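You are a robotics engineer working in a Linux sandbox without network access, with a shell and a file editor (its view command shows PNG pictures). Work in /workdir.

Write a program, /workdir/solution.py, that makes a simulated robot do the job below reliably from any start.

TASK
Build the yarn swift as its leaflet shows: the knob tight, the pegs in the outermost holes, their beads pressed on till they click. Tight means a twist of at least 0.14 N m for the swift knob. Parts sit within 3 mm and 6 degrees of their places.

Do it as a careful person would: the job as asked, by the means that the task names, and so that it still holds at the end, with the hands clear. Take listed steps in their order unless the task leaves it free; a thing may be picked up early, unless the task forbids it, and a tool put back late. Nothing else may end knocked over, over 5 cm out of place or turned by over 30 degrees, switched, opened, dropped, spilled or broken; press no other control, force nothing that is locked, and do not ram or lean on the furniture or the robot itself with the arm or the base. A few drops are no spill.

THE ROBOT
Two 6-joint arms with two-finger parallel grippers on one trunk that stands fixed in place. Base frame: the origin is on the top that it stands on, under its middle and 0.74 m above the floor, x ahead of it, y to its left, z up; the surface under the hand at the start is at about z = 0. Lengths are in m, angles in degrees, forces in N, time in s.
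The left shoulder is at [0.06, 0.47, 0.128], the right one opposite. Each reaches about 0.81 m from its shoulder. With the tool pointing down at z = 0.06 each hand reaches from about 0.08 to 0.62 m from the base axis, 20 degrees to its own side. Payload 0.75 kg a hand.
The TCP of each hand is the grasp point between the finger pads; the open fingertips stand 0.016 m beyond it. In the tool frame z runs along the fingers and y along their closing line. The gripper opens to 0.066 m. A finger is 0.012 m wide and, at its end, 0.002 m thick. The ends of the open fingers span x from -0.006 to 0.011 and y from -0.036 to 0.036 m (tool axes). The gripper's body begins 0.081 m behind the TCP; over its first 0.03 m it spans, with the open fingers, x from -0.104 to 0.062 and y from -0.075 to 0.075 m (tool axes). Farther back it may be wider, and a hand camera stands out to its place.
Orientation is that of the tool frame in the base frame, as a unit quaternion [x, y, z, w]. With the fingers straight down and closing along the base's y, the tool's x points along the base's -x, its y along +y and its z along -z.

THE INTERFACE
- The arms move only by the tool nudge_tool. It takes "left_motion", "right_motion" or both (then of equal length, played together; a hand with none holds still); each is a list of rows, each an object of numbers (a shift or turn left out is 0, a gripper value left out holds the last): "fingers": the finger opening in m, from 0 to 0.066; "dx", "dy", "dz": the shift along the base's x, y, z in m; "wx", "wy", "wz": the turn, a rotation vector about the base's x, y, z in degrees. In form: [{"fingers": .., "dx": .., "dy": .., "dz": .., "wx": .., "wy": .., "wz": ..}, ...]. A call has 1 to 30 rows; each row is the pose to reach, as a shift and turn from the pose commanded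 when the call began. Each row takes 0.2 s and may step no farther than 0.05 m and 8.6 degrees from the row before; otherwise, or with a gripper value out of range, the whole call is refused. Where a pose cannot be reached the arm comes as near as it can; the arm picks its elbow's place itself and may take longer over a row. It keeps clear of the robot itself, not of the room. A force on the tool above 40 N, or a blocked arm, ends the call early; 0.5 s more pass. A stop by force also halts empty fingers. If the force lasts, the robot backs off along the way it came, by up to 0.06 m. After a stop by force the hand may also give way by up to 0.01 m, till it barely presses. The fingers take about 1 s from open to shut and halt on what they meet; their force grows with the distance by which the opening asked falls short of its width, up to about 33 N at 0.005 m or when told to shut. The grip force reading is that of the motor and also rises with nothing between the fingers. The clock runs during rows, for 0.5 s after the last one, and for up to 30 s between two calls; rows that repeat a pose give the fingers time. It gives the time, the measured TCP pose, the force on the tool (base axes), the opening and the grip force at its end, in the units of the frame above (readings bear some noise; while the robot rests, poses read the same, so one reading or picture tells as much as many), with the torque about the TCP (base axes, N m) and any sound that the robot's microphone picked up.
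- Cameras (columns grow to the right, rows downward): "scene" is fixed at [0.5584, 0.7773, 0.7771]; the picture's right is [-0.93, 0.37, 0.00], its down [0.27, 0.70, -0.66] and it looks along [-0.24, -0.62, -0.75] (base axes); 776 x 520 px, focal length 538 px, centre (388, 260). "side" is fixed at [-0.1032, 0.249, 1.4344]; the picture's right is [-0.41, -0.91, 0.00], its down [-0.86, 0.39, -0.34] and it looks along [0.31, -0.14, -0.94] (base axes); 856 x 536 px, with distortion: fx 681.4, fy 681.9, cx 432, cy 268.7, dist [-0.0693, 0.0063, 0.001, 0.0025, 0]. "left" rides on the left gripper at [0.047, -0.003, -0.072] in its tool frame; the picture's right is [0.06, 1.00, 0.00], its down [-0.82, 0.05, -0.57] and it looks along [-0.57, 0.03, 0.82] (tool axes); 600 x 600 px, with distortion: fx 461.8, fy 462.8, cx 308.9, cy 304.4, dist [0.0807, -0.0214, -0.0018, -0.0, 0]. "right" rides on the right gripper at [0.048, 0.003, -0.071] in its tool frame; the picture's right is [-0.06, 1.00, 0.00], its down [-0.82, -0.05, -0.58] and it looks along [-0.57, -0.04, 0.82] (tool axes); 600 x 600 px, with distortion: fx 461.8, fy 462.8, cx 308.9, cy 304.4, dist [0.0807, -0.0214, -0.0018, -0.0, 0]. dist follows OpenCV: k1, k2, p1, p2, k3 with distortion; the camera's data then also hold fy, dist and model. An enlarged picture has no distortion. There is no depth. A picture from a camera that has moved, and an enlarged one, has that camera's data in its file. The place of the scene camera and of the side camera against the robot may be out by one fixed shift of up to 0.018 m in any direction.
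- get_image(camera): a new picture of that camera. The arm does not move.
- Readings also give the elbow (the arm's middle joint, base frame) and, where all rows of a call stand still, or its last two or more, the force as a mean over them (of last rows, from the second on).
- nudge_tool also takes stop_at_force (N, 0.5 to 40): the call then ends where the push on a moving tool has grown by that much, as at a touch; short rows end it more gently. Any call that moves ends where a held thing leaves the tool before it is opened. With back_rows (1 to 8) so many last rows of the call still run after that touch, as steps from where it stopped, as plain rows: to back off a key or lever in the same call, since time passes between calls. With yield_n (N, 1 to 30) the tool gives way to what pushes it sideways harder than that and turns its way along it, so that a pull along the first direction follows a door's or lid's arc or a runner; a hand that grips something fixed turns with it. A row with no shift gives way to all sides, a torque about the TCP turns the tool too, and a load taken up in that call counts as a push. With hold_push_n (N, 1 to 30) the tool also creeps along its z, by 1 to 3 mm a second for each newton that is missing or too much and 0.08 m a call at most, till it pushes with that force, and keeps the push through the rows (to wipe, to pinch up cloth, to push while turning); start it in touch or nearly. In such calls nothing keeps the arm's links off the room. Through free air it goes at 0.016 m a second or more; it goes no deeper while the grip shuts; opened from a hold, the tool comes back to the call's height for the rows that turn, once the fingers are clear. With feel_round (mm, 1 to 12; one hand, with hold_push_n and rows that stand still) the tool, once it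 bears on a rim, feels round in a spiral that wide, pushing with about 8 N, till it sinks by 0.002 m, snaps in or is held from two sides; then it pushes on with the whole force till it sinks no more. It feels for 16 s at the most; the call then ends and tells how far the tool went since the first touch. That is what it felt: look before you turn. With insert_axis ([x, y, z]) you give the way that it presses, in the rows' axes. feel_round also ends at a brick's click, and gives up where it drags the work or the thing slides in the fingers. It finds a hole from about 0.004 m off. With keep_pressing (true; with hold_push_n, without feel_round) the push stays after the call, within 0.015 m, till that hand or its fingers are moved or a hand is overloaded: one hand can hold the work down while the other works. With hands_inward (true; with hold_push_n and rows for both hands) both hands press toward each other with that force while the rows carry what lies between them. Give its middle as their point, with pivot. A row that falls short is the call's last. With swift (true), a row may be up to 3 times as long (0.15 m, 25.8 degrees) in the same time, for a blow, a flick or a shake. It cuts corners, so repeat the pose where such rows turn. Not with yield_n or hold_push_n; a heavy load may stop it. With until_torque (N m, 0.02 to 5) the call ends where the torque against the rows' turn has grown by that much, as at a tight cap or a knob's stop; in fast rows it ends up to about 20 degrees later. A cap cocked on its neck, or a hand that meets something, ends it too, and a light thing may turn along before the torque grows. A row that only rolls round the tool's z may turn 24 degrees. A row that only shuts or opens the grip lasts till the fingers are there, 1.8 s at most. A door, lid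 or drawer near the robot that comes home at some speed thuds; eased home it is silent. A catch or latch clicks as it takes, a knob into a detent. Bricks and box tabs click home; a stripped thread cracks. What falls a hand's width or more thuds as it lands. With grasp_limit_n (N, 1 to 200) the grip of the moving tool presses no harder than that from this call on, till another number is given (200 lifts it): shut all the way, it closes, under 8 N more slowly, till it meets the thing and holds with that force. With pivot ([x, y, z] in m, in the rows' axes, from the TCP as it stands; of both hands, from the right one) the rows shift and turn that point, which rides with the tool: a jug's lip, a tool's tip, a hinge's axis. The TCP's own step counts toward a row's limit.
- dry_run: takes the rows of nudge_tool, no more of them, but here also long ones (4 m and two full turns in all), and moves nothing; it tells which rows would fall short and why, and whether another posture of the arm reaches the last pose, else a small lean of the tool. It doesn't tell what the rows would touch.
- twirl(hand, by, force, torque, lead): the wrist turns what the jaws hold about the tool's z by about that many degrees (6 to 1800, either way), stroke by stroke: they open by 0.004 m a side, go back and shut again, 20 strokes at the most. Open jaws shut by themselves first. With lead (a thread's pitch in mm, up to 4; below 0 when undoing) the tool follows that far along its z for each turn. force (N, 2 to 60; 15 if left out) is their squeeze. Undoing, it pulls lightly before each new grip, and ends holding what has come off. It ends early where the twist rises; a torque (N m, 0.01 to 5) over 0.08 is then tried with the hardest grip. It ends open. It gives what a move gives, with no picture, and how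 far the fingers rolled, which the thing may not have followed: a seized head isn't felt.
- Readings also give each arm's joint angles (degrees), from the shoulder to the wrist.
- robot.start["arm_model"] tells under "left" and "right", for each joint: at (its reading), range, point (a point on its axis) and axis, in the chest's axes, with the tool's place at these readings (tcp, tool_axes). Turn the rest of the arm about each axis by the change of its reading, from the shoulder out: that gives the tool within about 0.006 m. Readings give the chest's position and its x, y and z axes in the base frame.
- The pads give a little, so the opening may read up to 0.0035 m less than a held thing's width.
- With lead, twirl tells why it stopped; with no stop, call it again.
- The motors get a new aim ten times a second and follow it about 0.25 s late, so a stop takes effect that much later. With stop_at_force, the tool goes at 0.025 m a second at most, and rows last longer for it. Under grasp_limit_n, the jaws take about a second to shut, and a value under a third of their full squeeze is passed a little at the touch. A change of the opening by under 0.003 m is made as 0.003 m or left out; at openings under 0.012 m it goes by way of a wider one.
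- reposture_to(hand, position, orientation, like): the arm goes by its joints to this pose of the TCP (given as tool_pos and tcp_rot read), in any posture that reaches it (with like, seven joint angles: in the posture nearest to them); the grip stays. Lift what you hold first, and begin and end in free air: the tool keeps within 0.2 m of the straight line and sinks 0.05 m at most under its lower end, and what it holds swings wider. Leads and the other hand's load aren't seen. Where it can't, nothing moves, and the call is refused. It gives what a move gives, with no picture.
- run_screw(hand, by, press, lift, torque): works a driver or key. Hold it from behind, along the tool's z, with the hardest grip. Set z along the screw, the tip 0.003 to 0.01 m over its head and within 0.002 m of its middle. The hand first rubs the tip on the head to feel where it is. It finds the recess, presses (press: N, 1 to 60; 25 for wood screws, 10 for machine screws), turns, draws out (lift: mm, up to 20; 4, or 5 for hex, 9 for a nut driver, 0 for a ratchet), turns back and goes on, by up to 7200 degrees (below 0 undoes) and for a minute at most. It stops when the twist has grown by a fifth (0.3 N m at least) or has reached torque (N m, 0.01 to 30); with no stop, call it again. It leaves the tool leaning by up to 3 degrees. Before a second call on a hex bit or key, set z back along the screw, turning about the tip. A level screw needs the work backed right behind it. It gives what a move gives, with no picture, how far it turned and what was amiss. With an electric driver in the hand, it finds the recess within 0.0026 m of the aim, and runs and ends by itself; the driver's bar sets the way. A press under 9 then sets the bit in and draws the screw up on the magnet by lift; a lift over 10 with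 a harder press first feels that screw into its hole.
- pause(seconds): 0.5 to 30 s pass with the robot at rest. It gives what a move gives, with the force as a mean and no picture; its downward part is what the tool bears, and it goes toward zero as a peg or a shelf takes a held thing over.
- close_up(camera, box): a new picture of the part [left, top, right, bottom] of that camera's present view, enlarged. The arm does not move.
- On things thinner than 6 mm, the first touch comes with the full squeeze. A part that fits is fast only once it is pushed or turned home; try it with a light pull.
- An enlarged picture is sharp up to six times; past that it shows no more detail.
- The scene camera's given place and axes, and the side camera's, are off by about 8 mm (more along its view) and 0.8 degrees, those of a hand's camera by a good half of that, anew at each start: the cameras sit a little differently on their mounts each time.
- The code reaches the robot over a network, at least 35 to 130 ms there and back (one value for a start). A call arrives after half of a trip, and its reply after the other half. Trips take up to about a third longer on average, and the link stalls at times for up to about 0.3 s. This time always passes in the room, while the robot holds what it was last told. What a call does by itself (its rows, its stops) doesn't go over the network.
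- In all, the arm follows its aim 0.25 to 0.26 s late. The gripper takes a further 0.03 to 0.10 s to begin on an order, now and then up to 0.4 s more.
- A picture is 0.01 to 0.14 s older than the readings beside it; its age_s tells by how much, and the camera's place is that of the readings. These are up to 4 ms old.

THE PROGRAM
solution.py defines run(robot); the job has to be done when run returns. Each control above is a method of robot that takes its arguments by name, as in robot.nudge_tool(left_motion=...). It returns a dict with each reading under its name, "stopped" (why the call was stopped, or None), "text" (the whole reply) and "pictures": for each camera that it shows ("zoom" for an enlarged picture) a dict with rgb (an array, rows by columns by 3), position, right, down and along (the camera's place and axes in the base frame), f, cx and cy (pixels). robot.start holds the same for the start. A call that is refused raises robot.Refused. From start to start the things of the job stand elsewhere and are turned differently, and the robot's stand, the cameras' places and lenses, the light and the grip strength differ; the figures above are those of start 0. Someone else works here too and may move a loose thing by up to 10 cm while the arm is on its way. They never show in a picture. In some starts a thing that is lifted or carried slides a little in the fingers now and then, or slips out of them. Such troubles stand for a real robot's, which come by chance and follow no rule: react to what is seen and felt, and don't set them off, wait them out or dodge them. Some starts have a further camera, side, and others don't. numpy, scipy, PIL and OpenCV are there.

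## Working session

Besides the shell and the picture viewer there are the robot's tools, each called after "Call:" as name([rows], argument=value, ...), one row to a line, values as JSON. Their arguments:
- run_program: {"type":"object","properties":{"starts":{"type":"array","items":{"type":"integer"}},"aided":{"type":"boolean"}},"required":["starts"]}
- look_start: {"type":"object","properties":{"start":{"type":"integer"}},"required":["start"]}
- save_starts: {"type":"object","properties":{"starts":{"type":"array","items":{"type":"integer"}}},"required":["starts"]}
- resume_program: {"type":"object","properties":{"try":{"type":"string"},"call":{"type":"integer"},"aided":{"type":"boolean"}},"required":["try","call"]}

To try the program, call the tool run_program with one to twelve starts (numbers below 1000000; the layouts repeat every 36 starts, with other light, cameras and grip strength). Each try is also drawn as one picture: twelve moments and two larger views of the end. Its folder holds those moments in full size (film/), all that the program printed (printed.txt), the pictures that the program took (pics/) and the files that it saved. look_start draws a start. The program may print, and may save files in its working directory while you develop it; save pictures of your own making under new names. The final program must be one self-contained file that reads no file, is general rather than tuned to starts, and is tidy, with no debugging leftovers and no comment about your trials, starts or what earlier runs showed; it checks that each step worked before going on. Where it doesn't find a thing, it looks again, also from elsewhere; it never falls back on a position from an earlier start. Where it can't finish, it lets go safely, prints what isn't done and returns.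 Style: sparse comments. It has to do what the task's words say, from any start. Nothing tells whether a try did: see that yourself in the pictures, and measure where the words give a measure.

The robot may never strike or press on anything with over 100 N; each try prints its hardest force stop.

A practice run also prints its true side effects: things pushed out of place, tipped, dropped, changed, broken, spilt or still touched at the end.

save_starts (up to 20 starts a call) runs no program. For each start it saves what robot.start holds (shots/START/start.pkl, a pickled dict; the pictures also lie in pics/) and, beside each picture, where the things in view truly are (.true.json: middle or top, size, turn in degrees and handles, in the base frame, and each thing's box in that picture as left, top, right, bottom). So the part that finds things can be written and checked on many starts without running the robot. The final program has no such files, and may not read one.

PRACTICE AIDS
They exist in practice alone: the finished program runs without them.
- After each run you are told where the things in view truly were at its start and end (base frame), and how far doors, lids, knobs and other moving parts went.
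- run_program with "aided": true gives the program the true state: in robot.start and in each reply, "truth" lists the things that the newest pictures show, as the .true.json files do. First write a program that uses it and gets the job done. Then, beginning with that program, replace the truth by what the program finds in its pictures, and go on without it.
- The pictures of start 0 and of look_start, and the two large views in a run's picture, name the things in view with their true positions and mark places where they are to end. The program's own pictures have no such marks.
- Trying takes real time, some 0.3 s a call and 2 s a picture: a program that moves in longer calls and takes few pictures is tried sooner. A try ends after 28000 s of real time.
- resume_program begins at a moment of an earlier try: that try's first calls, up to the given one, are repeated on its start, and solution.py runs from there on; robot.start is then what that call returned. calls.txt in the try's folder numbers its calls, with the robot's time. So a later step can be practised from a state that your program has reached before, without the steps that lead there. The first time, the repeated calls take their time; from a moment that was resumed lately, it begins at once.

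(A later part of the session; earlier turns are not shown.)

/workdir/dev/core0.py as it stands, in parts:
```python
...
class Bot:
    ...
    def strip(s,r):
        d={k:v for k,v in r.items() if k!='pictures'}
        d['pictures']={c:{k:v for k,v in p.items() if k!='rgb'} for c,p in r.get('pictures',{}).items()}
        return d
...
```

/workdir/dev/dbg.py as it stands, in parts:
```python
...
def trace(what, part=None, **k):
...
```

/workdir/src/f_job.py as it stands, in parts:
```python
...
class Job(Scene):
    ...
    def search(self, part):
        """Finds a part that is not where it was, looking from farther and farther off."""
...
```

Call:
run_program(starts=[1,3,10], aided=true)

```text
start 1: the program ran to its end; ended at 1037 s after 762 calls; force stops 0; side effects: none; picture: runs/034_start1/film.png
truly, at the start (base frame, m): swift foot middle [0.252, 0.006, 0.059], turned 89.0 degrees; turned column middle [0.406, -0.078, 0.025], turned -20.0 degrees; bearing ring middle [0.288, -0.284, 0.005], turned 8.0 degrees; brass collar middle [0.253, -0.229, 0.005], turned 179.0 degrees; teal swift arm middle [0.296, 0.134, 0.008], turned 180.0 degrees; orange swift arm middle [0.153, 0.296, 0.008], turned -20.0 degrees; swift peg middle [0.412, -0.211, 0.054], turned -90.0 degrees; swift peg middle [0.412, -0.261, 0.054], turned -90.0 degrees; swift peg middle [0.412, -0.311, 0.054], turned -90.0 degrees; swift peg middle [0.412, -0.361, 0.054], turned -90.0 degrees; swift knob middle [0.257, -0.133, 0.01], turned -53.0 degrees; peg bead middle [0.267, -0.345, 0.012], turned -6.0 degrees; peg bead middle [0.58, -0.272, 0.012], turned -42.0 degrees; peg bead middle [0.148, -0.345, 0.012], turned 131.0 degrees; peg bead middle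 [0.314, -0.221, 0.012], turned -97.0 degrees; black two-by-two sloped brick middle [0.348, 0.491, 0.012], turned 89.0 degrees
truly, at the end (base frame, m): swift foot middle [0.251, 0.003, 0.059], turned 81.0 degrees; turned column middle [0.251, 0.003, 0.047], turned -1.0 degrees; bearing ring middle [0.251, 0.004, 0.077], turned -98.0 degrees; brass collar middle [0.251, 0.003, 0.102], turned -9.0 degrees; teal swift arm middle [0.251, 0.003, 0.089], turned -90.0 degrees; orange swift arm middle [0.251, 0.003, 0.089], turned 0.0 degrees; swift peg middle [0.251, 0.153, 0.131], turned 54.0 degrees; swift peg middle [0.101, 0.003, 0.131], turned 149.0 degrees; swift peg middle [0.251, -0.147, 0.131], turned -127.0 degrees; swift peg middle [0.401, 0.003, 0.131], turned 35.0 degrees; swift knob middle [0.251, 0.003, 0.117], turned 121.0 degrees; peg bead middle [0.251, 0.153, 0.179], turned -157.0 degrees; peg bead middle [0.251, -0.147, 0.179], turned 60.0 degrees; peg bead middle [0.101, 0.003, 0.179], turned 35.0 degrees; peg bead middle [0.401, 0.003, 0.179], turned -25.0 degrees; yellow round brick middle [0.216, 0.503, 0.012], turned -86.0 degrees
cpu 60 s, 762 calls, 15 mounted ['625 the bead is not in its place', '688 the bead would not go on']

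start 3: the program ran to its end; ended at 808 s after 530 calls; force stops 1, the hardest at 40 N; side effects: none; picture: runs/034_start3/film.png
truly, at the start (base frame, m): swift foot middle [0.406, 0.052, 0.059], turned -163.0 degrees; turned column middle [0.263, -0.01, 0.025], turned -38.0 degrees; bearing ring middle [0.48, -0.274, 0.005], turned 49.0 degrees; brass collar middle [0.388, -0.086, 0.005], turned 141.0 degrees; teal swift arm middle [0.368, 0.174, 0.008], turned -3.0 degrees; orange swift arm middle [0.271, 0.347, 0.008], turned 1.0 degrees; swift peg middle [0.41, -0.175, 0.054], turned -90.0 degrees; swift peg middle [0.41, -0.225, 0.054], turned -90.0 degrees; swift peg middle [0.41, -0.275, 0.054], turned -90.0 degrees; swift peg middle [0.41, -0.325, 0.054], turned -90.0 degrees; swift knob middle [0.318, -0.482, 0.01], turned 179.0 degrees; peg bead middle [0.29, -0.317, 0.012], turned -125.0 degrees; peg bead middle [0.391, -0.387, 0.012], turned -29.0 degrees; peg bead middle [0.296, -0.088, 0.012], turned -75.0 degrees; peg bead middle [0.276, -0.221, 0.012], turned 133.0 degrees; white two-by-two brick middle [0.416, 0.455, 0.012], turned 87.0 degrees
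truly, at the end (base frame, m): swift foot middle [0.265, -0.006, 0.059], turned -125.0 degrees; turned column middle [0.265, -0.006, 0.047], turned -37.0 degrees; bearing ring middle [0.265, -0.006, 0.077], turned -87.0 degrees; brass collar middle [0.265, -0.006, 0.102], turned 117.0 degrees; teal swift arm middle [0.264, -0.006, 0.089], turned -90.0 degrees; orange swift arm middle [0.265, -0.006, 0.089], turned 180.0 degrees; swift peg middle [0.115, -0.006, 0.13], turned 145.0 degrees; swift peg middle [0.273, -0.154, 0.008], turned 78.0 degrees; swift peg middle [0.407, -0.275, 0.054], turned -88.0 degrees; swift peg middle [0.409, -0.325, 0.054], turned -88.0 degrees; swift knob middle [0.265, -0.006, 0.117], turned 34.0 degrees; peg bead middle [0.29, -0.317, 0.012], turned -125.0 degrees; peg bead middle [0.391, -0.387, 0.012], turned -29.0 degrees; peg bead middle [0.084, -0.137, 0.012], turned -76.0 degrees; peg bead middle [0.276, -0.221, 0.012], turned 133.0 degrees; white two-by-two brick middle [0.416, 0.455, 0.012], turned 87.0 degrees
run run build attempt attempt set_peg fetch pick search <run_path>.Failed: the peg was not found
cpu 69 s, 530 calls, 8 mounted ['383 the right arm was stopped: stopped in row 5 ', '390 no clear way for the right arm', '416 the peg is not seen in the fingers', '452 the peg is not in its place', '492 the peg was not found', '530 the peg was not found']

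start 10: the program ran to its end; ended at 1957 s after 1574 calls; force stops 1, the hardest at 44 N; side effects: none; picture: runs/034_start10/film.png
truly, at the start (base frame, m): swift foot middle [0.252, 0.116, 0.059], turned 63.0 degrees; turned column middle [0.243, -0.016, 0.025], turned 38.0 degrees; bearing ring middle [0.282, -0.259, 0.005], turned 175.0 degrees; brass collar middle [0.146, -0.203, 0.005], turned -26.0 degrees; teal swift arm middle [0.261, 0.268, 0.008], turned 5.0 degrees; orange swift arm middle [0.448, 0.417, 0.008], turned 20.0 degrees; swift peg middle [0.464, 0.027, 0.054], turned -86.0 degrees; swift peg middle [0.467, -0.022, 0.054], turned -86.0 degrees; swift peg middle [0.47, -0.072, 0.054], turned -86.0 degrees; swift peg middle [0.474, -0.122, 0.054], turned -86.0 degrees; swift knob middle [0.25, -0.111, 0.01], turned -84.0 degrees; peg bead middle [0.388, 0.159, 0.012], turned 100.0 degrees; peg bead middle [0.382, -0.089, 0.012], turned 105.0 degrees; peg bead middle [0.17, -0.364, 0.012], turned 113.0 degrees; peg bead middle [0.374, -0.227, 0.012], turned 155.0 degrees; peg holder middle [0.469, -0.047, 0.01], turned -86.0 degrees
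truly, at the end (base frame, m): swift foot middle [0.215, 0.005, 0.059], turned 14.0 degrees; turned column middle [0.215, 0.006, 0.047], turned 35.0 degrees; bearing ring middle [0.215, 0.006, 0.077], turned 112.0 degrees; brass collar middle [0.215, 0.006, 0.102], turned 131.0 degrees; teal swift arm middle [0.215, 0.005, 0.089], turned 90.0 degrees; orange swift arm middle [0.215, 0.006, 0.089], turned 0.0 degrees; swift peg middle [0.216, -0.144, 0.13], turned 105.0 degrees; swift peg middle [0.214, 0.155, 0.131], turned 45.0 degrees; swift peg middle [0.065, 0.005, 0.131], turned 45.0 degrees; swift peg middle [0.365, 0.007, 0.13], turned -14.0 degrees; swift knob middle [0.215, 0.005, 0.117], turned 62.0 degrees; peg bead middle [0.065, 0.005, 0.179], turned 167.0 degrees; peg bead middle [0.216, -0.144, 0.179], turned -42.0 degrees; peg bead middle [0.214, 0.155, 0.179], turned -88.0 degrees; peg bead middle [0.365, 0.007, 0.179], turned -101.0 degrees; yellow round brick middle [0.216, 0.603, 0.012], turned -86.0 degrees
cpu 88 s, 1574 calls, 15 mounted ['719 the bead would not go on', '922 the bead would not go on', '1073 the bead would not go on', '1197 the bead would not go on', '1333 the bead would not go on', '1471 the bead would not go on']
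```

```bash
cd /workdir && cat > dev/bt.py <<'E'
import sys,re,glob,json
for name in sys.argv[1:]:
    f=glob.glob('/workdir/runs/%s_start%s/trace.txt'%tuple(name.split(':')))[0];o='';on=False;last=None
    for l in open(f):
        g=lambda p:(re.search(p,l) or [0,''])[1]
        n=l.split()[0] if l.strip() else ''
        if ' load bead' in l and json.loads(g(r'bead (\[.*?\])'))[2]>150: o+='\n%s bead%s t%s'%(n,g(r'err(\[.*?\])'),g(r'tilt(\d+)'));on=True
        elif not on: continue
        elif ' peg peg' in l: o+=' peg%s t%s'%(g(r'err(\[.*?\])'),g(r'tilt(\S+)'))
        elif ' aim bead' in l: o+=' |'
        elif ' peck' in l: o+=' '+g(r'miss=\[(.*?)\]')
        elif ' in bead' in l or ' out bead' in l: o+=' '+l.split()[2].upper()+g(r' x=(\S+)')
        elif ' down bead' in l: o+=' down'+g(r'miss=(\S+)')
        elif ' seated bead' in l: o+=' seated%s'%g(r'met=(\S+)')
        elif ' press bead' in l: o+=' P%s%s'%(g(r'F\[.*?,.*?,(.*?)\]'),g(r'heard=(\w*)'))
        elif 'FAILED' in l: o+=' '+l.strip()[-30:]
    print(name,o)
E
python3 dev/bt.py 034:1 | cut -c1-420;  python3 dev/bt.py 034:10 | head -22 | cut -c1-420
```

```text
034:1 
445 bead[-0.9,1.6,-0.3] t2 peg[0.2,2.7,-0.8] t2/1.8 | -0.2,-0.3,0.5 -0.3,-1.1,-3.7 -0.6,-1.7,-6.1 IN[-5.8,-8.2]
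452 bead[-0.1,1.7,-0.4] t0 peg[0.0,2.0,-2.7] t3/3.3 down[-0.2,-0.1,1.8] seated0.98 P4.2 P8.8 P18.2snap peg[-0.6,2.3,1.4] t1/1.6 seated0.92
496 bead[-0.9,1.7,0.1] t2 peg[-0.1,2.8,-1.4] t2/2.1 | 0.2,-0.4,0.2 -0.8,-0.0,-3.3 -0.9,-0.2,-5.1 IN[-5.7,-8.2]
505 bead[-0.7,2.4,-0.2] t1 peg[-0.4,2.0,-1.9] t2/2.5 down[-0.0,-0.1,1.2] seated1.00 P6.5 P13.0 P18.9snap peg[-0.8,1.7,0.1] t2/1.6 seated1.00
547 bead[-0.3,2.3,0.5] t2 peg[-0.1,2.6,-0.9] t2/1.8 | -0.9,-0.8,1.2 -0.1,-0.1,-2.7 -0.0,-0.6,-5.2 IN[-5.8,-8.2]
553 bead[-1.1,2.5,0.5] t1 peg[-0.3,2.3,-1.0] t2/2.2 down[0.2,0.3,1.0] seated1.00 P7.0 P12.1 P19.1snap peg[-0.9,1.9,0.5] t1/1.7 seated0.98
596 bead[-0.6,2.8,0.5] t4 peg[-0.4,2.7,0.5] t2/1.9 | -0.0,1.1,2.0 -0.0,0.4,-0.9 0.1,-0.8,-4.0 -0.6,-1.8,-6.1 IN[-9.7,0.7]
603 bead[-0.4,2.8,0.6] t2 peg[-0.6,4.6,0.7] t3/1.2 down[-3.9,0.0,-0.5]
605 bead[-1.2,2.6,0.8] t4 peg[-0.7,2.8,0.4] t2/1.6 | 0.1,-0.1,2.0 -0.5,-0.5,-1.4 -0.6,-1.9,-4.7 IN[-9.7,0.7]
611 bead[-0.8,3.1,0.6] t2 peg[-0.6,4.0,-0.1] t3/1.2 down[-3.9,0.4,0.3]
613 bead[-0.1,2.1,-0.1] t3 peg[-0.4,3.3,-0.4] t2/1.7 | 0.2,0.2,3.4 -0.1,-0.3,-0.1 -0.2,-0.2,-3.1 -0.7,-0.8,-5.7 IN[-9.7,0.7]
621 bead[0.1,2.4,0.3] t2 peg[-0.9,4.1,0.1] t2/1.5 down[-2.8,0.0,-0.3] seated0.96 D the bead is not in its place
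644 bead[-0.8,2.3,0.6] t1
662 bead[-0.5,1.9,0.0] t2 peg[-0.7,3.0,0.6] t2/1.6 | -0.3,0.3,2.7 -0.5,-0.7,-0.2 -1.2,-1.7,-1.0 -1.5,-2.2,-1.3 -1.8,-2.7,-1.7 | -0.4,-0.1,2.0 -0.7,-1.0,-1.2 -0.7,-1.5,-1.5 -0.9,-2.0,-2.4 -1.1,-1.9,-3.0 -1.6,-2.7,-3.7 -1.9,-3.2,-3.7 -1.9,-3.5,-4.8 IN[-5.8,-8.2]
686 bead[-0.8,1.7,-0.0] t11 peg[-1.2,4.9,0.8] t4/1.7 down[-3.4,1.5,4.8]
688 bead[-0.6,1.6,0.6] t10 peg[-1.1,3.6,0.5] t3/1.5 AILED the bead would not go on
732 bead[-0.8,2.0,0.8] t2 peg[-0.2,2.5,-2.7] t2/1.5 | 0.5,-0.4,-0.1 -0.1,-0.9,-3.8 -0.1,-1.8,-4.8 IN[-3.3,-9.4]
741 bead[0.1,1.8,0.8] t1 peg[0.7,3.2,-2.1] t2/1.4 down[-2.7,1.3,1.5] seated0.82 P8.1 P13.8 P17.2snap peg[0.2,2.6,-2.9] t2/1.5 seated0.82
034:10 
553 bead[-1.2,-1.5,0.7] t2 peg[-0.9,-2.2,-0.2] t2/1.7 | 0.3,0.0,0.6 -1.0,0.8,-3.4 -0.9,1.4,-5.6 IN[-5.8,8.1]
559 bead[-1.1,-1.8,0.4] t1 peg[-0.1,-2.1,-1.4] t2/2.5 down[0.7,0.8,1.4] seated0.92 P6.8 P14.2snap peg[-0.9,-2.0,0.3] t1/1.3 seated0.96
599 bead[-2.6,-2.1,0.7] t1 peg[-2.4,-1.7,-0.7] t1/1.2 | -0.2,-0.1,2.8 0.7,0.5,0.0 -1.1,-0.3,-3.8 -1.0,-0.2,-5.9 IN[-5.7,-8.2]
607 bead[-3.0,-2.0,1.6] t2 peg[-2.6,-1.9,-0.3] t1/2.0 down[-0.0,0.3,1.4] seated0.96 P8.0 P10.9snap peg[-2.6,-2.5,1.2] t2/2.6 seated0.98
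648 bead[-2.5,-3.1,1.1] t2 peg[-2.5,-1.4,-0.9] t2/2.0 | 0.4,-0.0,1.8 -1.1,-0.4,0.7 -0.6,-0.6,-0.1 -0.6,-0.9,-1.1 -1.1,-1.2,-3.7 -0.9,-1.5,-4.9 IN[-5.8,-8.1]
658 bead[-2.3,-2.3,0.5] t9 peg[-2.6,-2.6,-2.0] t3/4.0 down[-1.0,1.1,4.0]
660 bead[-2.5,-1.8,1.2] t7 peg[-2.4,-2.2,-2.1] t3/4.1 | -0.2,0.2,4.3 -0.4,-0.2,3.9 -0.7,-0.3,3.3 | 0.2,-0.3,3.7 -0.9,0.2,2.9 -0.6,0.7,2.3 0.6,-0.1,2.2 | -0.2,0.0,2.9 -0.3,-0.2,2.5 -0.2,-0.2,2.4 OUT[-5.8,-8.1]
683 bead[-3.1,-2.2,0.8] t2 peg[-2.9,-2.2,-2.8] t3/4.7 | 0.3,-0.7,3.3 0.4,0.0,3.1 0.3,-0.3,2.7 | 0.1,-0.2,3.2 0.6,0.5,2.9 -0.1,-0.5,2.4 | -0.3,-0.4,3.0 -0.3,-0.5,2.7 -0.3,-0.4,2.6 OUT[-5.8,-8.1]
705 bead[-2.9,-2.3,1.4] t2 peg[-2.8,-2.5,-2.7] t3/4.8 | -0.5,-0.4,3.5 -0.5,-0.3,2.9 -0.2,0.1,2.6 | -0.4,0.5,3.2 0.3,-0.7,2.8 -0.2,0.1,2.4 | -0.6,0.6,2.8 -0.6,0.3,2.6 0.4,-1.1,2.5 OUT[-5.8,-8.1] AILED the bead would not go on
766 bead[-3.0,-2.3,0.9] t3 peg[-2.3,-2.7,-1.8] t2/4.0 | -0.3,0.2,1.8 -0.4,-0.1,1.3 -0.2,0.2,0.5 -0.3,-0.2,0.2 -0.3,-0.1,0.2 | -0.8,0.2,1.1 -0.5,0.1,0.7 -0.6,-0.0,0.5 | 0.5,-0.5,0.3 -0.7,-0.2,-2.9 -0.9,-1.0,-5.1 IN[-5.8,-8.1]
790 bead[-3.0,-1.8,1.0] t1 peg[-2.7,-1.8,-0.7] t3/4.0 down[0.1,-0.4,1.4] seated1.00 P3.2 P8.1snap peg[-3.0,-2.7,0.9] t2/3.2 seated1.00
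836 bead[-1.3,-2.5,-0.2] t32 peg[-2.0,-1.7,0.1] t2/2.3 | 0.2,0.1,1.7 0.4,1.2,1.2 1.2,1.4,0.8 | 0.3,-0.1,1.3 0.4,0.6,1.0 0.2,0.8,0.8 | 0.1,-0.4,1.1 0.6,0.2,0.8 0.2,0.1,0.6 OUT[2.4,-8.9]
859 bead[-1.2,-2.4,0.3] t34 peg[-1.8,-2.3,0.0] t3/2.6 | 0.5,0.3,2.2 0.1,0.6,1.7 | -0.7,-0.3,2.6 0.5,-0.4,2.2 -0.6,-0.1,2.0 | -0.3,0.0,1.9 0.2,1.4,1.6 0.6,0.8,1.1 OUT[2.3,-8.9]
879 bead[-1.3,-2.1,-0.1] t34 peg[-1.1,-2.6,-0.2] t3/2.7 | 0.3,0.1,2.2 0.0,0.5,2.0 | 0.4,-0.3,2.7 0.6,0.6,2.3 | -0.1,-0.8,2.6 0.1,-0.5,2.3 0.1,-0.4,2.1 OUT[2.3,-8.9]
903 bead[-1.5,-2.7,0.2] t34 peg[-1.9,-2.3,0.4] t3/2.5 | 0.7,-0.2,2.0 -0.5,0.7,1.5 0.8,1.2,1.2 | -0.5,0.1,2.5 0.8,-0.2,2.1 0.4,-0.0,1.7 | -0.1,-0.5,1.7 0.3,0.1,1.2 0.0,1.1,1.0 OUT[2.3,-8.9] AILED the bead would not go on
972 bead[-3.5,-1.1,1.4] t30 peg[-1.0,-0.4,1.4] t2/2.0 | 0.6,-0.3,2.0 -0.7,-0.5,1.5 0.1,-0.2,0.7 -0.8,0.4,0.7 0.2,-0.3,0.3 | 0.1,0.1,0.3 -0.3,-0.1,0.1 -0.2,-0.2,-0.2 | -0.0,-0.2,1.8 -0.4,-0.8,0.2 -0.6,-0.0,-0.1 -1.3,0.0,-0.3 OUT[-8.5,0.2]
1001 bead[-3.7,-0.8,1.8] t32 peg[-0.4,0.2,1.7] t3/2.3 | 0.5,-0.0,0.6 -1.3,0.6,0.6 -0.6,0.0,-0.0 -0.9,-0.2,-0.2 -0.9,-0.2,-0.3 | 0.6,0.3,2.8 0.0,0.4,0.8 -0.6,0.1,0.5 -0.5,0.1,0.3 | 0.4,0.3,1.4 -0.0,-0.4,0.3 -0.0,-0.2,0.1 -0.5,-0.2,-0.1 OUT[-8.5,0.2]
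1028 bead[-3.9,-0.8,1.7] t32 peg[-0.8,-0.8,1.8] t3/2.1 | 0.4,0.3,2.5 0.9,0.2,0.9 -0.1,0.5,0.8 -0.1,0.4,0.7 | 0.5,-0.2,1.8 -0.5,-0.1,1.0 -0.1,0.4,0.8 -0.1,0.4,0.7 | 0.5,-0.5,0.6 -0.5,0.1,0.7 -0.2,0.1,0.4 OUT[-8.5,0.1]
1053 bead[-3.5,-0.8,1.2] t32 peg[-1.6,-0.6,2.1] t3/1.8 | 0.2,0.5,1.7 -0.3,0.4,1.2 -0.1,0.3,1.2 | 0.6,0.6,1.8 0.5,0.3,1.0 0.0,0.3,0.8 -1.1,0.0,0.4 | 0.8,0.1,0.9 -0.3,0.5,1.0 -0.7,0.4,0.7 OUT[-8.5,0.2] AILED the bead would not go on
1121 bead[0.2,-1.6,1.0] t37 peg[-0.4,-0.8,0.5] t1/0.3 | 0.2,0.5,0.8 0.4,1.1,0.4 1.2,0.4,-0.9 1.1,0.5,-1.0 1.2,1.0,-1.7 2.0,1.6,-1.7 2.0,1.9,-1.8 | 1.1,0.4,0.3 0.0,0.1,-1.9 0.8,0.6,-2.2 1.1,1.4,-2.6 | -0.1,0.1,1.1 0.8,-0.3,-1.0 0.8,-0.3,-1.2 1.3,0.5,-1.4 OUT[9.2,0.7]
1147 bead[-0.4,-1.1,0.9] t38 peg[-0.8,-0.6,0.2] t2/1.9 | 0.9,0.3,3.0 0.9,0.1,2.8 | -0.2,0.8,2.9 1.1,0.3,2.5 | 0.1,-0.1,3.6 0.3,0.7,3.6 0.3,0.8,3.4 OUT[9.2,0.5]
```

```bash
cd /workdir && sed -n '/^3[6-9][0-9] /,/^49[0-9] /p' runs/034_start3/trace.txt | cut -c1-170 | grep -v "^  \|^Trace\|^$" | head -60; grep -n "stopped in" runs/034_start10/trace.txt | cut -c1-200; cd dev; OMP_NUM_THREADS=1 python3 rs.py s450 034:3 380 390 416 452
```

```text
364 584s lifted l g27.4 F[-1.0,2.2,-1.1] short=[0.0,0.0,0.8] tipped=0.17
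365 584s track foot [259.1,-9.3,0.0] err[-3.9,-2.3,0.0] tilt0/0.0 yaw89.8 tilt2.4 (-90,2) met=0.73
367 588s load peg [250.1,-141.4,94.3] err[-17.8,-2.5,-25.8] tilt3/26.3 r g12.5 F[1.2,0.7,3.5] off[-3.6,17.6,65.3] met=0.42
367 588s track foot [259.0,-8.6,0.0] err[-4.0,-1.6,0.0] tilt0/0.0 yaw89.9 tilt2.6 (-90,2) met=0.55
372 596s aim peg [250.1,-141.4,94.3] r g12.5 F[-5.4,-9.7,2.4] miss=[-0.8,-2.1,7.1] X=[259.4,-159.9,90.0]
375 601s out peg [250.1,-141.4,94.3] r g12.5 F[-9.7,-18.8,8.5] miss=[-0.5,-2.1,2.9] x=[-7.3,-5.8]
377 603s load peg [252.0,-130.7,120.0] err[-26.8,2.6,-21.2] tilt23/23.6 r g12.5 F[0.0,-2.0,-6.5] off[-14.1,44.4,50.4] met=0.50
377 603s track foot [259.0,-8.6,0.0] err[-5.0,-1.6,0.0] tilt0/0.0 yaw88.7 tilt2.8 (-91,1) met=1.00
382 612s aim peg [252.0,-130.7,120.0] r g12.5 F[-10.9,-25.0,24.6] miss=[-2.3,1.3,35.3] X=[256.3,-158.8,90.0]
383 ['run', 'push', 'rub', 'insert']  stopped in row 5 (right hand): the force on the tool passed its limit at 40 N (the readings are from
383 613s FAILED the right arm was stopped: stopped in row 5 (right hand): the force on the tool passed its limit at 40 N (the readings are from after the stop) (hand 
390 622s FAILED no clear way for the right arm
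399 635s track foot [261.3,-7.6,0.0] err[-3.7,-1.6,0.0] tilt0/0.0 yaw89.5 tilt0.3 (-90,0) met=0.97
402 638s track foot [261.1,-7.1,0.0] err[-3.9,-1.1,0.0] tilt0/0.0 yaw89.5 tilt0.2 (-90,0) met=0.93
404 640s track foot [261.4,-7.6,0.0] err[-3.6,-1.6,0.0] tilt0/0.0 yaw89.5 tilt0.7 (-90,0) met=0.88
413 650s lifted l g27.4 F[0.7,-1.5,-0.4] short=[0.0,0.0,0.8] tipped=0.07
414 650s track foot [261.3,-8.0,0.0] err[-3.7,-2.0,0.0] tilt0/0.0 yaw89.9 tilt2.4 (-90,2) met=0.75
416 654s load peg [237.8,-194.0,125.9] err[-22.4,-0.3,-18.4] tilt45/27.0 r g12.5 F[-9.1,-9.0,-2.9] off[-16.1,3.8,66.3] met=0.27
416 654s FAILED the peg is not seen in the fingers
426 669s track foot [260.9,-7.6,0.0] err[-4.1,-1.6,0.0] tilt0/0.0 yaw89.9 tilt0.3 (-90,0) met=0.90
429 672s track foot [261.0,-7.3,0.0] err[-4.0,-1.3,0.0] tilt0/0.0 yaw89.9 tilt0.3 (-90,0) met=0.86
431 674s track foot [261.3,-7.5,0.0] err[-3.7,-1.5,0.0] tilt0/0.0 yaw89.9 tilt1.0 (-90,0) met=0.83
440 684s lifted l g27.4 F[0.5,-2.3,0.6] short=[0.0,0.0,0.9] tipped=0.04
441 684s track foot [261.0,-7.8,0.0] err[-4.0,-1.8,0.0] tilt0/0.0 yaw90.2 tilt1.8 (-90,2) met=0.71
443 688s load peg [253.6,-157.7,108.7] err[-18.3,5.1,-34.1] tilt27/5.8 r g12.5 F[-6.4,-7.3,-3.2] off[-15.2,2.5,79.5] met=0.57
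443 688s track foot [261.6,-6.8,0.0] err[-3.4,-0.8,0.0] tilt0/0.0 yaw90.2 tilt1.6 (-90,2) met=0.92
445 693s aim peg [253.6,-157.7,108.7] r g12.5 F[-0.1,-0.6,-0.7] miss=[-0.0,-0.2,5.6] X=[261.4,-157.7,92.8]
446 694s in peg [253.6,-157.7,108.7] r g12.5 F[0.1,0.5,3.2] miss=[1.4,0.5,-3.6] x=[-8.8,3.1]
447 696s lower peg [253.6,-157.7,108.7] r g12.5 F[7.5,9.4,2.2] miss=[0.5,0.7,-4.4]
448 696s load peg [262.4,-156.7,78.4] err[-15.0,3.1,-34.1] tilt22/1.6 r g12.5 F[7.5,9.4,2.2] off[-15.2,2.6,78.4] met=0.57
448 696s track foot [262.2,-6.7,0.0] err[-2.8,-0.7,0.0] tilt0/0.0 yaw90.1 tilt1.5 (-90,2) met=0.89
448 696s down peg [262.4,-156.7,78.4] miss=[0.8,-0.6,-3.8]
450 ['grip', 'release', 'leave', 'set_peg'] thud 
452 700s track foot [261.0,-7.2,0.0] err[-4.0,-1.2,0.0] tilt0/0.0 yaw90.1 tilt1.5 (-90,2) met=0.54
452 700s seated peg [260.2,-160.3,82.0] err[-12.0,-7.1,118.5] tilt91/1.4 met=0.20 d=[-0.8,-2.9,-0.2]
452 700s FAILED the peg is not in its place
463 717s track foot [260.9,-7.9,0.0] err[-4.1,-1.9,0.0] tilt0/0.0 yaw90.2 tilt0.9 (-90,0) met=0.81
465 720s confirm peg [260.1,-156.6,82.2] err[-12.9,-3.8,118.6] tilt91/1.5 score=-0.10
492 756s FAILED the peg was not found
148:352 ['roll', 'screw', 'attempt', 'build']  stopped in row 21 (right hand): the torque grew by the amount asked; the commanded pose is now the m
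149:352 529s stroke knob [216.3,3.8,108.9] r g31.7 F[-2.0,-2.6,-0.3] T-0.32 q6 111.4 [210.9,5.5,128.0] stopped=stopped in row 21 (right hand): the torque grew by the amoun
461:942 ['grip', 'release', 'put_down', 'recover']  stopped in row 1 (right hand): the force on the tool passed its limit at 44 N (the readings are from
```

View /workdir/view/m.png

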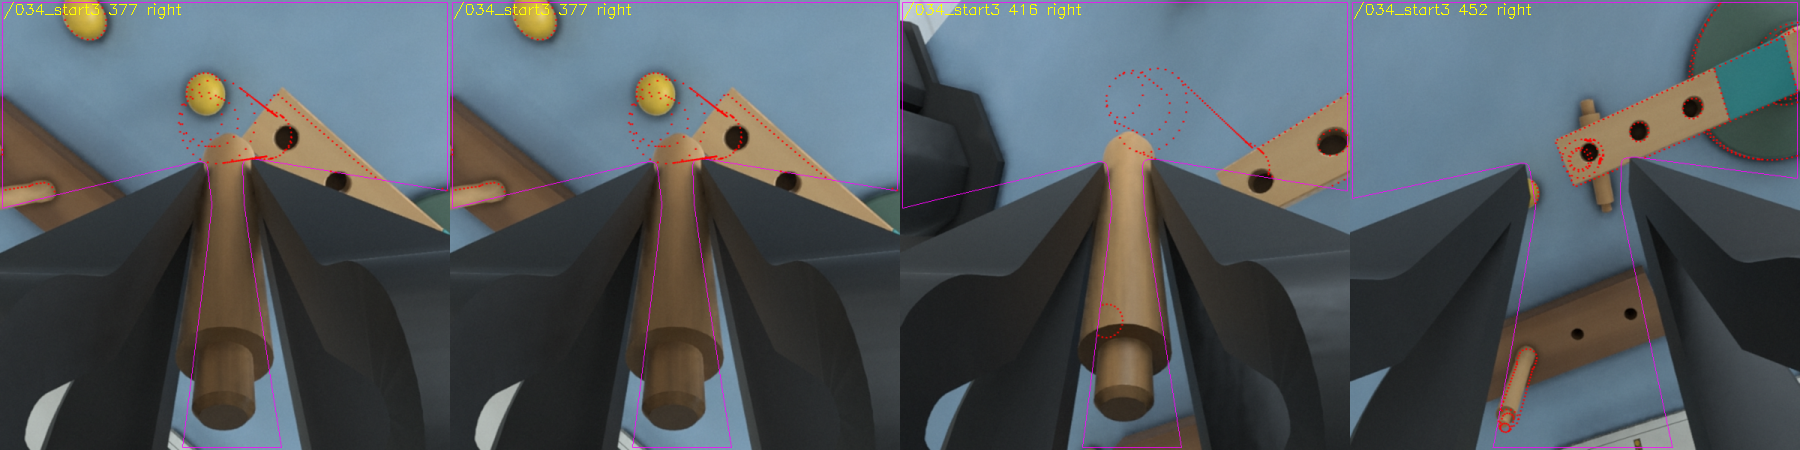

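```bash
cd /workdir && grep "load peg" runs/03[124]*/trace.txt | sed -E 's/runs.//; s/.trace.txt//; s/ [0-9]+s load peg \[[^]]*\]//; s/ (r|l) g[0-9.]+ F\[[^]]*\]//' | awk '{printf "%s %s %s %s %s | ", $1,$2,$3,$4,$5; if (NR%2==0) print ""}' | sed 's/_start/:/g' | head -42; cat dev/h2.py
```

```text
031:1:260 err[0.2,1.8,-0.2] tilt0/0.2 off[1.8,0.4,43.6] met=0.68 | 031:1:279 err[-0.6,1.9,-0.1] tilt2/1.8 off[2.4,0.4,43.8] met=0.71 | 
031:1:284 err[0.1,1.7,-0.1] tilt3/2.5 off[2.4,0.4,43.6] met=0.66 | 031:1:301 err[-0.3,1.9,-0.2] tilt0/0.2 off[1.9,0.1,42.3] met=0.68 | 
031:1:319 err[0.1,2.3,1.3] tilt2/2.1 off[2.6,0.8,42.0] met=0.65 | 031:1:326 err[-0.1,2.6,0.6] tilt2/2.8 off[1.9,0.8,42.0] met=0.57 | 
031:1:340 err[-0.0,1.7,-0.3] tilt0/0.4 off[1.6,0.4,43.5] met=0.62 | 031:1:358 err[0.1,2.1,0.2] tilt2/2.2 off[2.6,0.7,42.9] met=0.64 | 
031:1:362 err[-0.2,2.0,0.4] tilt3/2.6 off[2.5,0.7,42.6] met=0.61 | 031:1:376 err[-1.2,1.2,1.7] tilt1/0.8 off[2.6,0.5,41.0] met=0.57 | 
031:1:394 err[-0.8,1.8,2.3] tilt2/2.1 off[2.1,0.7,41.5] met=0.56 | 031:1:402 err[-0.5,1.9,0.4] tilt2/2.6 off[1.8,0.7,42.5] met=0.72 | 
031:3:321 err[-3.9,-2.5,0.2] tilt1/0.9 off[1.5,1.2,43.9] met=0.61 | 031:3:340 err[-4.0,-2.4,0.2] tilt2/1.8 off[2.2,1.0,43.9] met=0.68 | 
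031:3:346 err[-3.8,-2.4,-0.1] tilt2/2.0 off[2.3,0.8,44.0] met=0.71 | 031:3:360 err[-3.5,-2.4,0.1] tilt0/0.3 off[2.9,1.0,42.6] met=0.58 | 
031:3:376 err[-4.2,-1.9,0.8] tilt2/2.1 off[3.8,0.8,43.6] met=0.69 | 031:3:383 err[-5.1,-2.5,-0.0] tilt2/3.1 off[2.8,1.0,43.4] met=0.53 | 
031:3:391 err[-4.2,-1.8,-0.3] tilt2/2.3 off[3.5,1.0,43.9] met=0.75 | 031:3:405 err[-4.2,-2.3,0.0] tilt0/0.1 off[1.8,1.1,41.7] met=0.67 | 
031:3:421 err[-3.7,-1.7,-0.0] tilt2/1.9 off[2.5,1.3,42.1] met=0.70 | 031:3:426 err[-3.6,-2.5,-0.0] tilt1/1.5 off[2.6,0.7,41.7] met=0.72 | 
031:3:440 err[-4.1,-2.4,-0.1] tilt0/0.1 off[1.2,1.0,42.4] met=0.76 | 031:3:456 err[-4.1,-1.7,-2.3] tilt2/2.4 off[0.1,0.9,46.7] met=0.52 | 
031:3:462 err[-4.4,-1.7,-0.1] tilt2/2.0 off[1.0,1.1,44.4] met=0.74 | 032:1:250 err[-0.5,1.6,0.2] tilt0/0.2 off[1.9,0.2,41.9] met=0.69 | 
032:1:268 err[-0.0,1.8,0.1] tilt2/1.9 off[2.4,0.5,42.2] met=0.74 | 032:1:277 err[3.1,4.3,8.7] tilt3/1.9 off[-0.8,0.8,35.0] met=0.48 | 
032:1:279 err[-0.4,2.1,-0.1] tilt2/1.7 off[2.7,0.6,43.0] met=0.67 | 032:1:286 err[0.4,2.3,0.1] tilt3/3.0 off[2.6,0.8,43.0] met=0.66 | 
032:1:304 err[0.2,1.3,-0.1] tilt0/0.2 off[3.3,0.2,42.8] met=0.57 | 032:1:321 err[-0.0,2.2,-0.0] tilt2/2.3 off[3.6,0.7,42.5] met=0.65 | 
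032:1:330 err[0.2,2.0,0.2] tilt2/2.1 off[3.4,0.7,42.5] met=0.64 | 032:1:348 err[-0.9,1.4,0.5] tilt1/0.8 off[2.6,0.4,41.8] met=0.67 | 
032:1:366 err[-0.1,1.7,-0.0] tilt2/1.7 off[3.5,0.8,42.1] met=0.73 | 032:1:371 err[-0.4,1.4,0.7] tilt3/2.9 off[3.3,0.6,41.9] met=0.67 | 
032:1:387 err[-1.2,1.0,0.3] tilt0/0.1 off[1.8,0.5,42.8] met=0.72 | 032:1:405 err[-0.0,1.9,0.9] tilt2/2.0 off[1.7,0.8,42.7] met=0.71 | 
032:1:409 err[-0.3,1.2,0.3] tilt2/2.3 off[1.3,0.4,42.8] met=0.74 | 032:10:343 err[-0.3,-2.6,-0.4] tilt0/0.1 off[6.9,0.3,42.6] met=0.80 | 
032:10:361 err[0.3,-0.9,-0.1] tilt2/1.9 off[7.2,-0.1,42.8] met=0.81 | 032:10:368 err[-0.2,-0.8,0.2] tilt2/2.2 off[7.4,-0.2,42.6] met=0.80 | 
032:10:385 err[-0.9,-3.1,0.4] tilt0/0.3 off[13.1,0.0,39.8] met=0.71 | 032:10:403 err[-0.6,-1.2,1.1] tilt2/2.0 off[13.7,1.0,40.2] met=0.91 | 
032:10:409 err[-0.6,-1.7,0.5] tilt2/1.9 off[13.5,0.9,39.6] met=0.89 | 032:10:426 err[-0.7,-4.0,-0.2] tilt0/2.2 off[1.4,0.2,42.8] met=0.52 | 
032:10:444 err[-1.9,-2.4,2.1] tilt3/2.4 off[2.7,0.9,41.0] met=0.61 | 032:10:450 err[-1.7,-2.7,2.5] tilt2/2.0 off[2.5,1.0,41.0] met=0.59 | 
032:10:471 err[-1.9,-2.7,0.3] tilt0/0.2 off[1.2,1.3,42.3] met=0.74 | 032:10:494 err[-1.6,-1.5,0.8] tilt2/1.7 off[1.3,1.1,42.3] met=0.75 | 
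032:10:502 err[-1.8,-1.3,0.8] tilt2/2.2 off[1.3,1.3,42.2] met=0.74 | 032:23:271 err[-1.8,1.9,0.2] tilt1/1.0 off[2.7,-0.4,43.2] met=0.73 | 
032:23:290 err[-1.2,-2.0,-6.8] tilt2/6.4 off[2.2,0.8,50.2] met=0.52 | 032:23:299 err[-1.2,-1.3,-1.6] tilt5/0.7 off[3.3,0.8,45.5] met=0.54 | 
032:23:301 err[-2.4,2.0,0.8] tilt4/4.2 off[2.8,0.5,43.3] met=0.75 | 032:23:305 err[-2.1,1.5,-0.2] tilt3/2.6 off[2.8,0.6,43.6] met=0.77 | 
032:23:320 err[-1.5,2.1,0.4] tilt1/1.3 off[1.6,-0.7,42.0] met=0.65 | 032:23:338 err[-2.4,1.8,0.5] tilt1/1.2 off[1.1,-0.1,42.6] met=0.69 | 
032:23:342 err[-2.4,2.0,0.0] tilt3/2.6 off[0.9,-0.3,42.1] met=0.68 | 032:23:357 err[-1.8,1.7,0.7] tilt0/0.7 off[3.7,-1.0,43.1] met=0.52 | 
032:23:375 err[-1.6,1.0,0.1] tilt3/2.7 off[3.8,-0.6,43.2] met=0.67 | 032:23:383 err[-2.3,1.8,0.7] tilt2/1.9 off[3.6,-0.2,43.2] met=0.74 | 
032:23:398 err[-1.5,1.5,0.4] tilt1/0.4 off[1.3,0.1,42.5] met=0.70 | 032:23:415 err[-2.4,2.1,0.9] tilt2/1.6 off[1.5,-0.2,42.3] met=0.77 | 
032:23:419 err[-1.6,1.6,0.3] tilt2/2.3 off[1.7,-0.1,42.3] met=0.72 | 032:3:314 err[-3.0,-1.9,-0.2] tilt0/0.4 off[2.1,0.3,43.7] met=0.71 | 
032:3:333 err[-3.5,-2.1,0.5] tilt2/2.3 off[2.6,0.1,43.5] met=0.70 | 032:3:340 err[-3.6,-1.8,0.1] tilt3/2.5 off[2.5,0.5,43.6] met=0.74 | 
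032:3:355 err[-3.4,-2.4,-0.2] tilt0/0.2 off[1.4,0.3,42.7] met=0.66 | 032:3:372 err[-3.2,-2.2,0.5] tilt2/2.4 off[1.8,0.4,42.9] met=0.68 | 
032:3:378 err[-3.3,-2.5,0.5] tilt2/2.0 off[2.1,0.2,42.5] met=0.70 | 032:3:393 err[-3.7,-2.7,-0.1] tilt0/0.2 off[1.8,0.3,42.7] met=0.66 | 
032:3:410 err[-3.8,-2.0,0.1] tilt2/2.2 off[2.4,0.4,42.8] met=0.70 | 032:3:416 err[-3.8,-2.1,0.3] tilt3/2.5 off[2.3,0.4,42.7] met=0.71 | 
032:3:434 err[-3.7,-2.9,-0.3] tilt0/0.1 off[2.9,0.1,43.1] met=0.77 | 032:3:450 err[-3.7,-2.3,-1.6] tilt2/2.3 off[1.8,0.6,44.4] met=0.58 | 
032:3:458 err[-3.9,-1.7,0.2] tilt2/1.8 off[2.6,0.3,43.1] met=0.70 | 034:1:263 err[-0.5,2.4,-0.2] tilt1/0.5 off[1.6,0.1,43.4] met=0.65 | 
034:1:282 err[0.3,2.6,0.2] tilt2/1.9 off[1.9,0.6,43.1] met=0.71 | 034:1:286 err[0.0,2.2,0.5] tilt2/2.4 off[1.9,0.4,43.1] met=0.72 | 
034:1:303 err[0.0,3.2,-0.6] tilt0/1.2 off[-1.1,0.6,43.6] met=0.55 | 034:1:321 err[-0.2,2.4,0.4] tilt3/2.7 off[1.8,0.9,42.9] met=0.69 | 
034:1:326 err[-0.5,2.7,0.3] tilt3/2.7 off[1.8,0.5,43.0] met=0.74 | 034:1:343 err[-0.7,2.7,-0.3] tilt0/0.1 off[2.1,0.5,44.5] met=0.59 | 
from rs import *
import copy
def tr(v,part):
    c=part.world(UP*part.shape.height/2);t=min([t for t in v.truth if KIND.get(t['name'])==part.kind],key=lambda t:norm(t['centre']-c));return t
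kinds=sys.argv[1].split(',')
for name in sys.argv[2:]:
    run=R_(name);prev=None
    for l in log(run)[1:]:
        d=l[2]
        if d['pictures'] and 'state' in d:
            J,v=restore(run,d['n']);part=v.arm.load
            if part is None or (part.kind.split()[0] not in kinds and kinds!=['all']): continue
            if prev and prev[0]==part.kind and 'pick' not in d['stack']: v.arm.offset,v.arm.load_axes=prev[1:];v.arm.carry()
            t=tr(v,part);m=J.check_load(v);a=part;prev=(part.kind,v.arm.offset,v.arm.load_axes)
            print('%s %3d %-6s T%2d | %.2f t%4.1f %s'%(name,d['n'],part.kind[:6],t['tilt'],m,tilt_of(a.R),' '.join('%4.1f'%x for x in (a.world(UP*a.shape.height/2)-t['centre'])*1000)),(v.arm.offset*1000).round(1))
```

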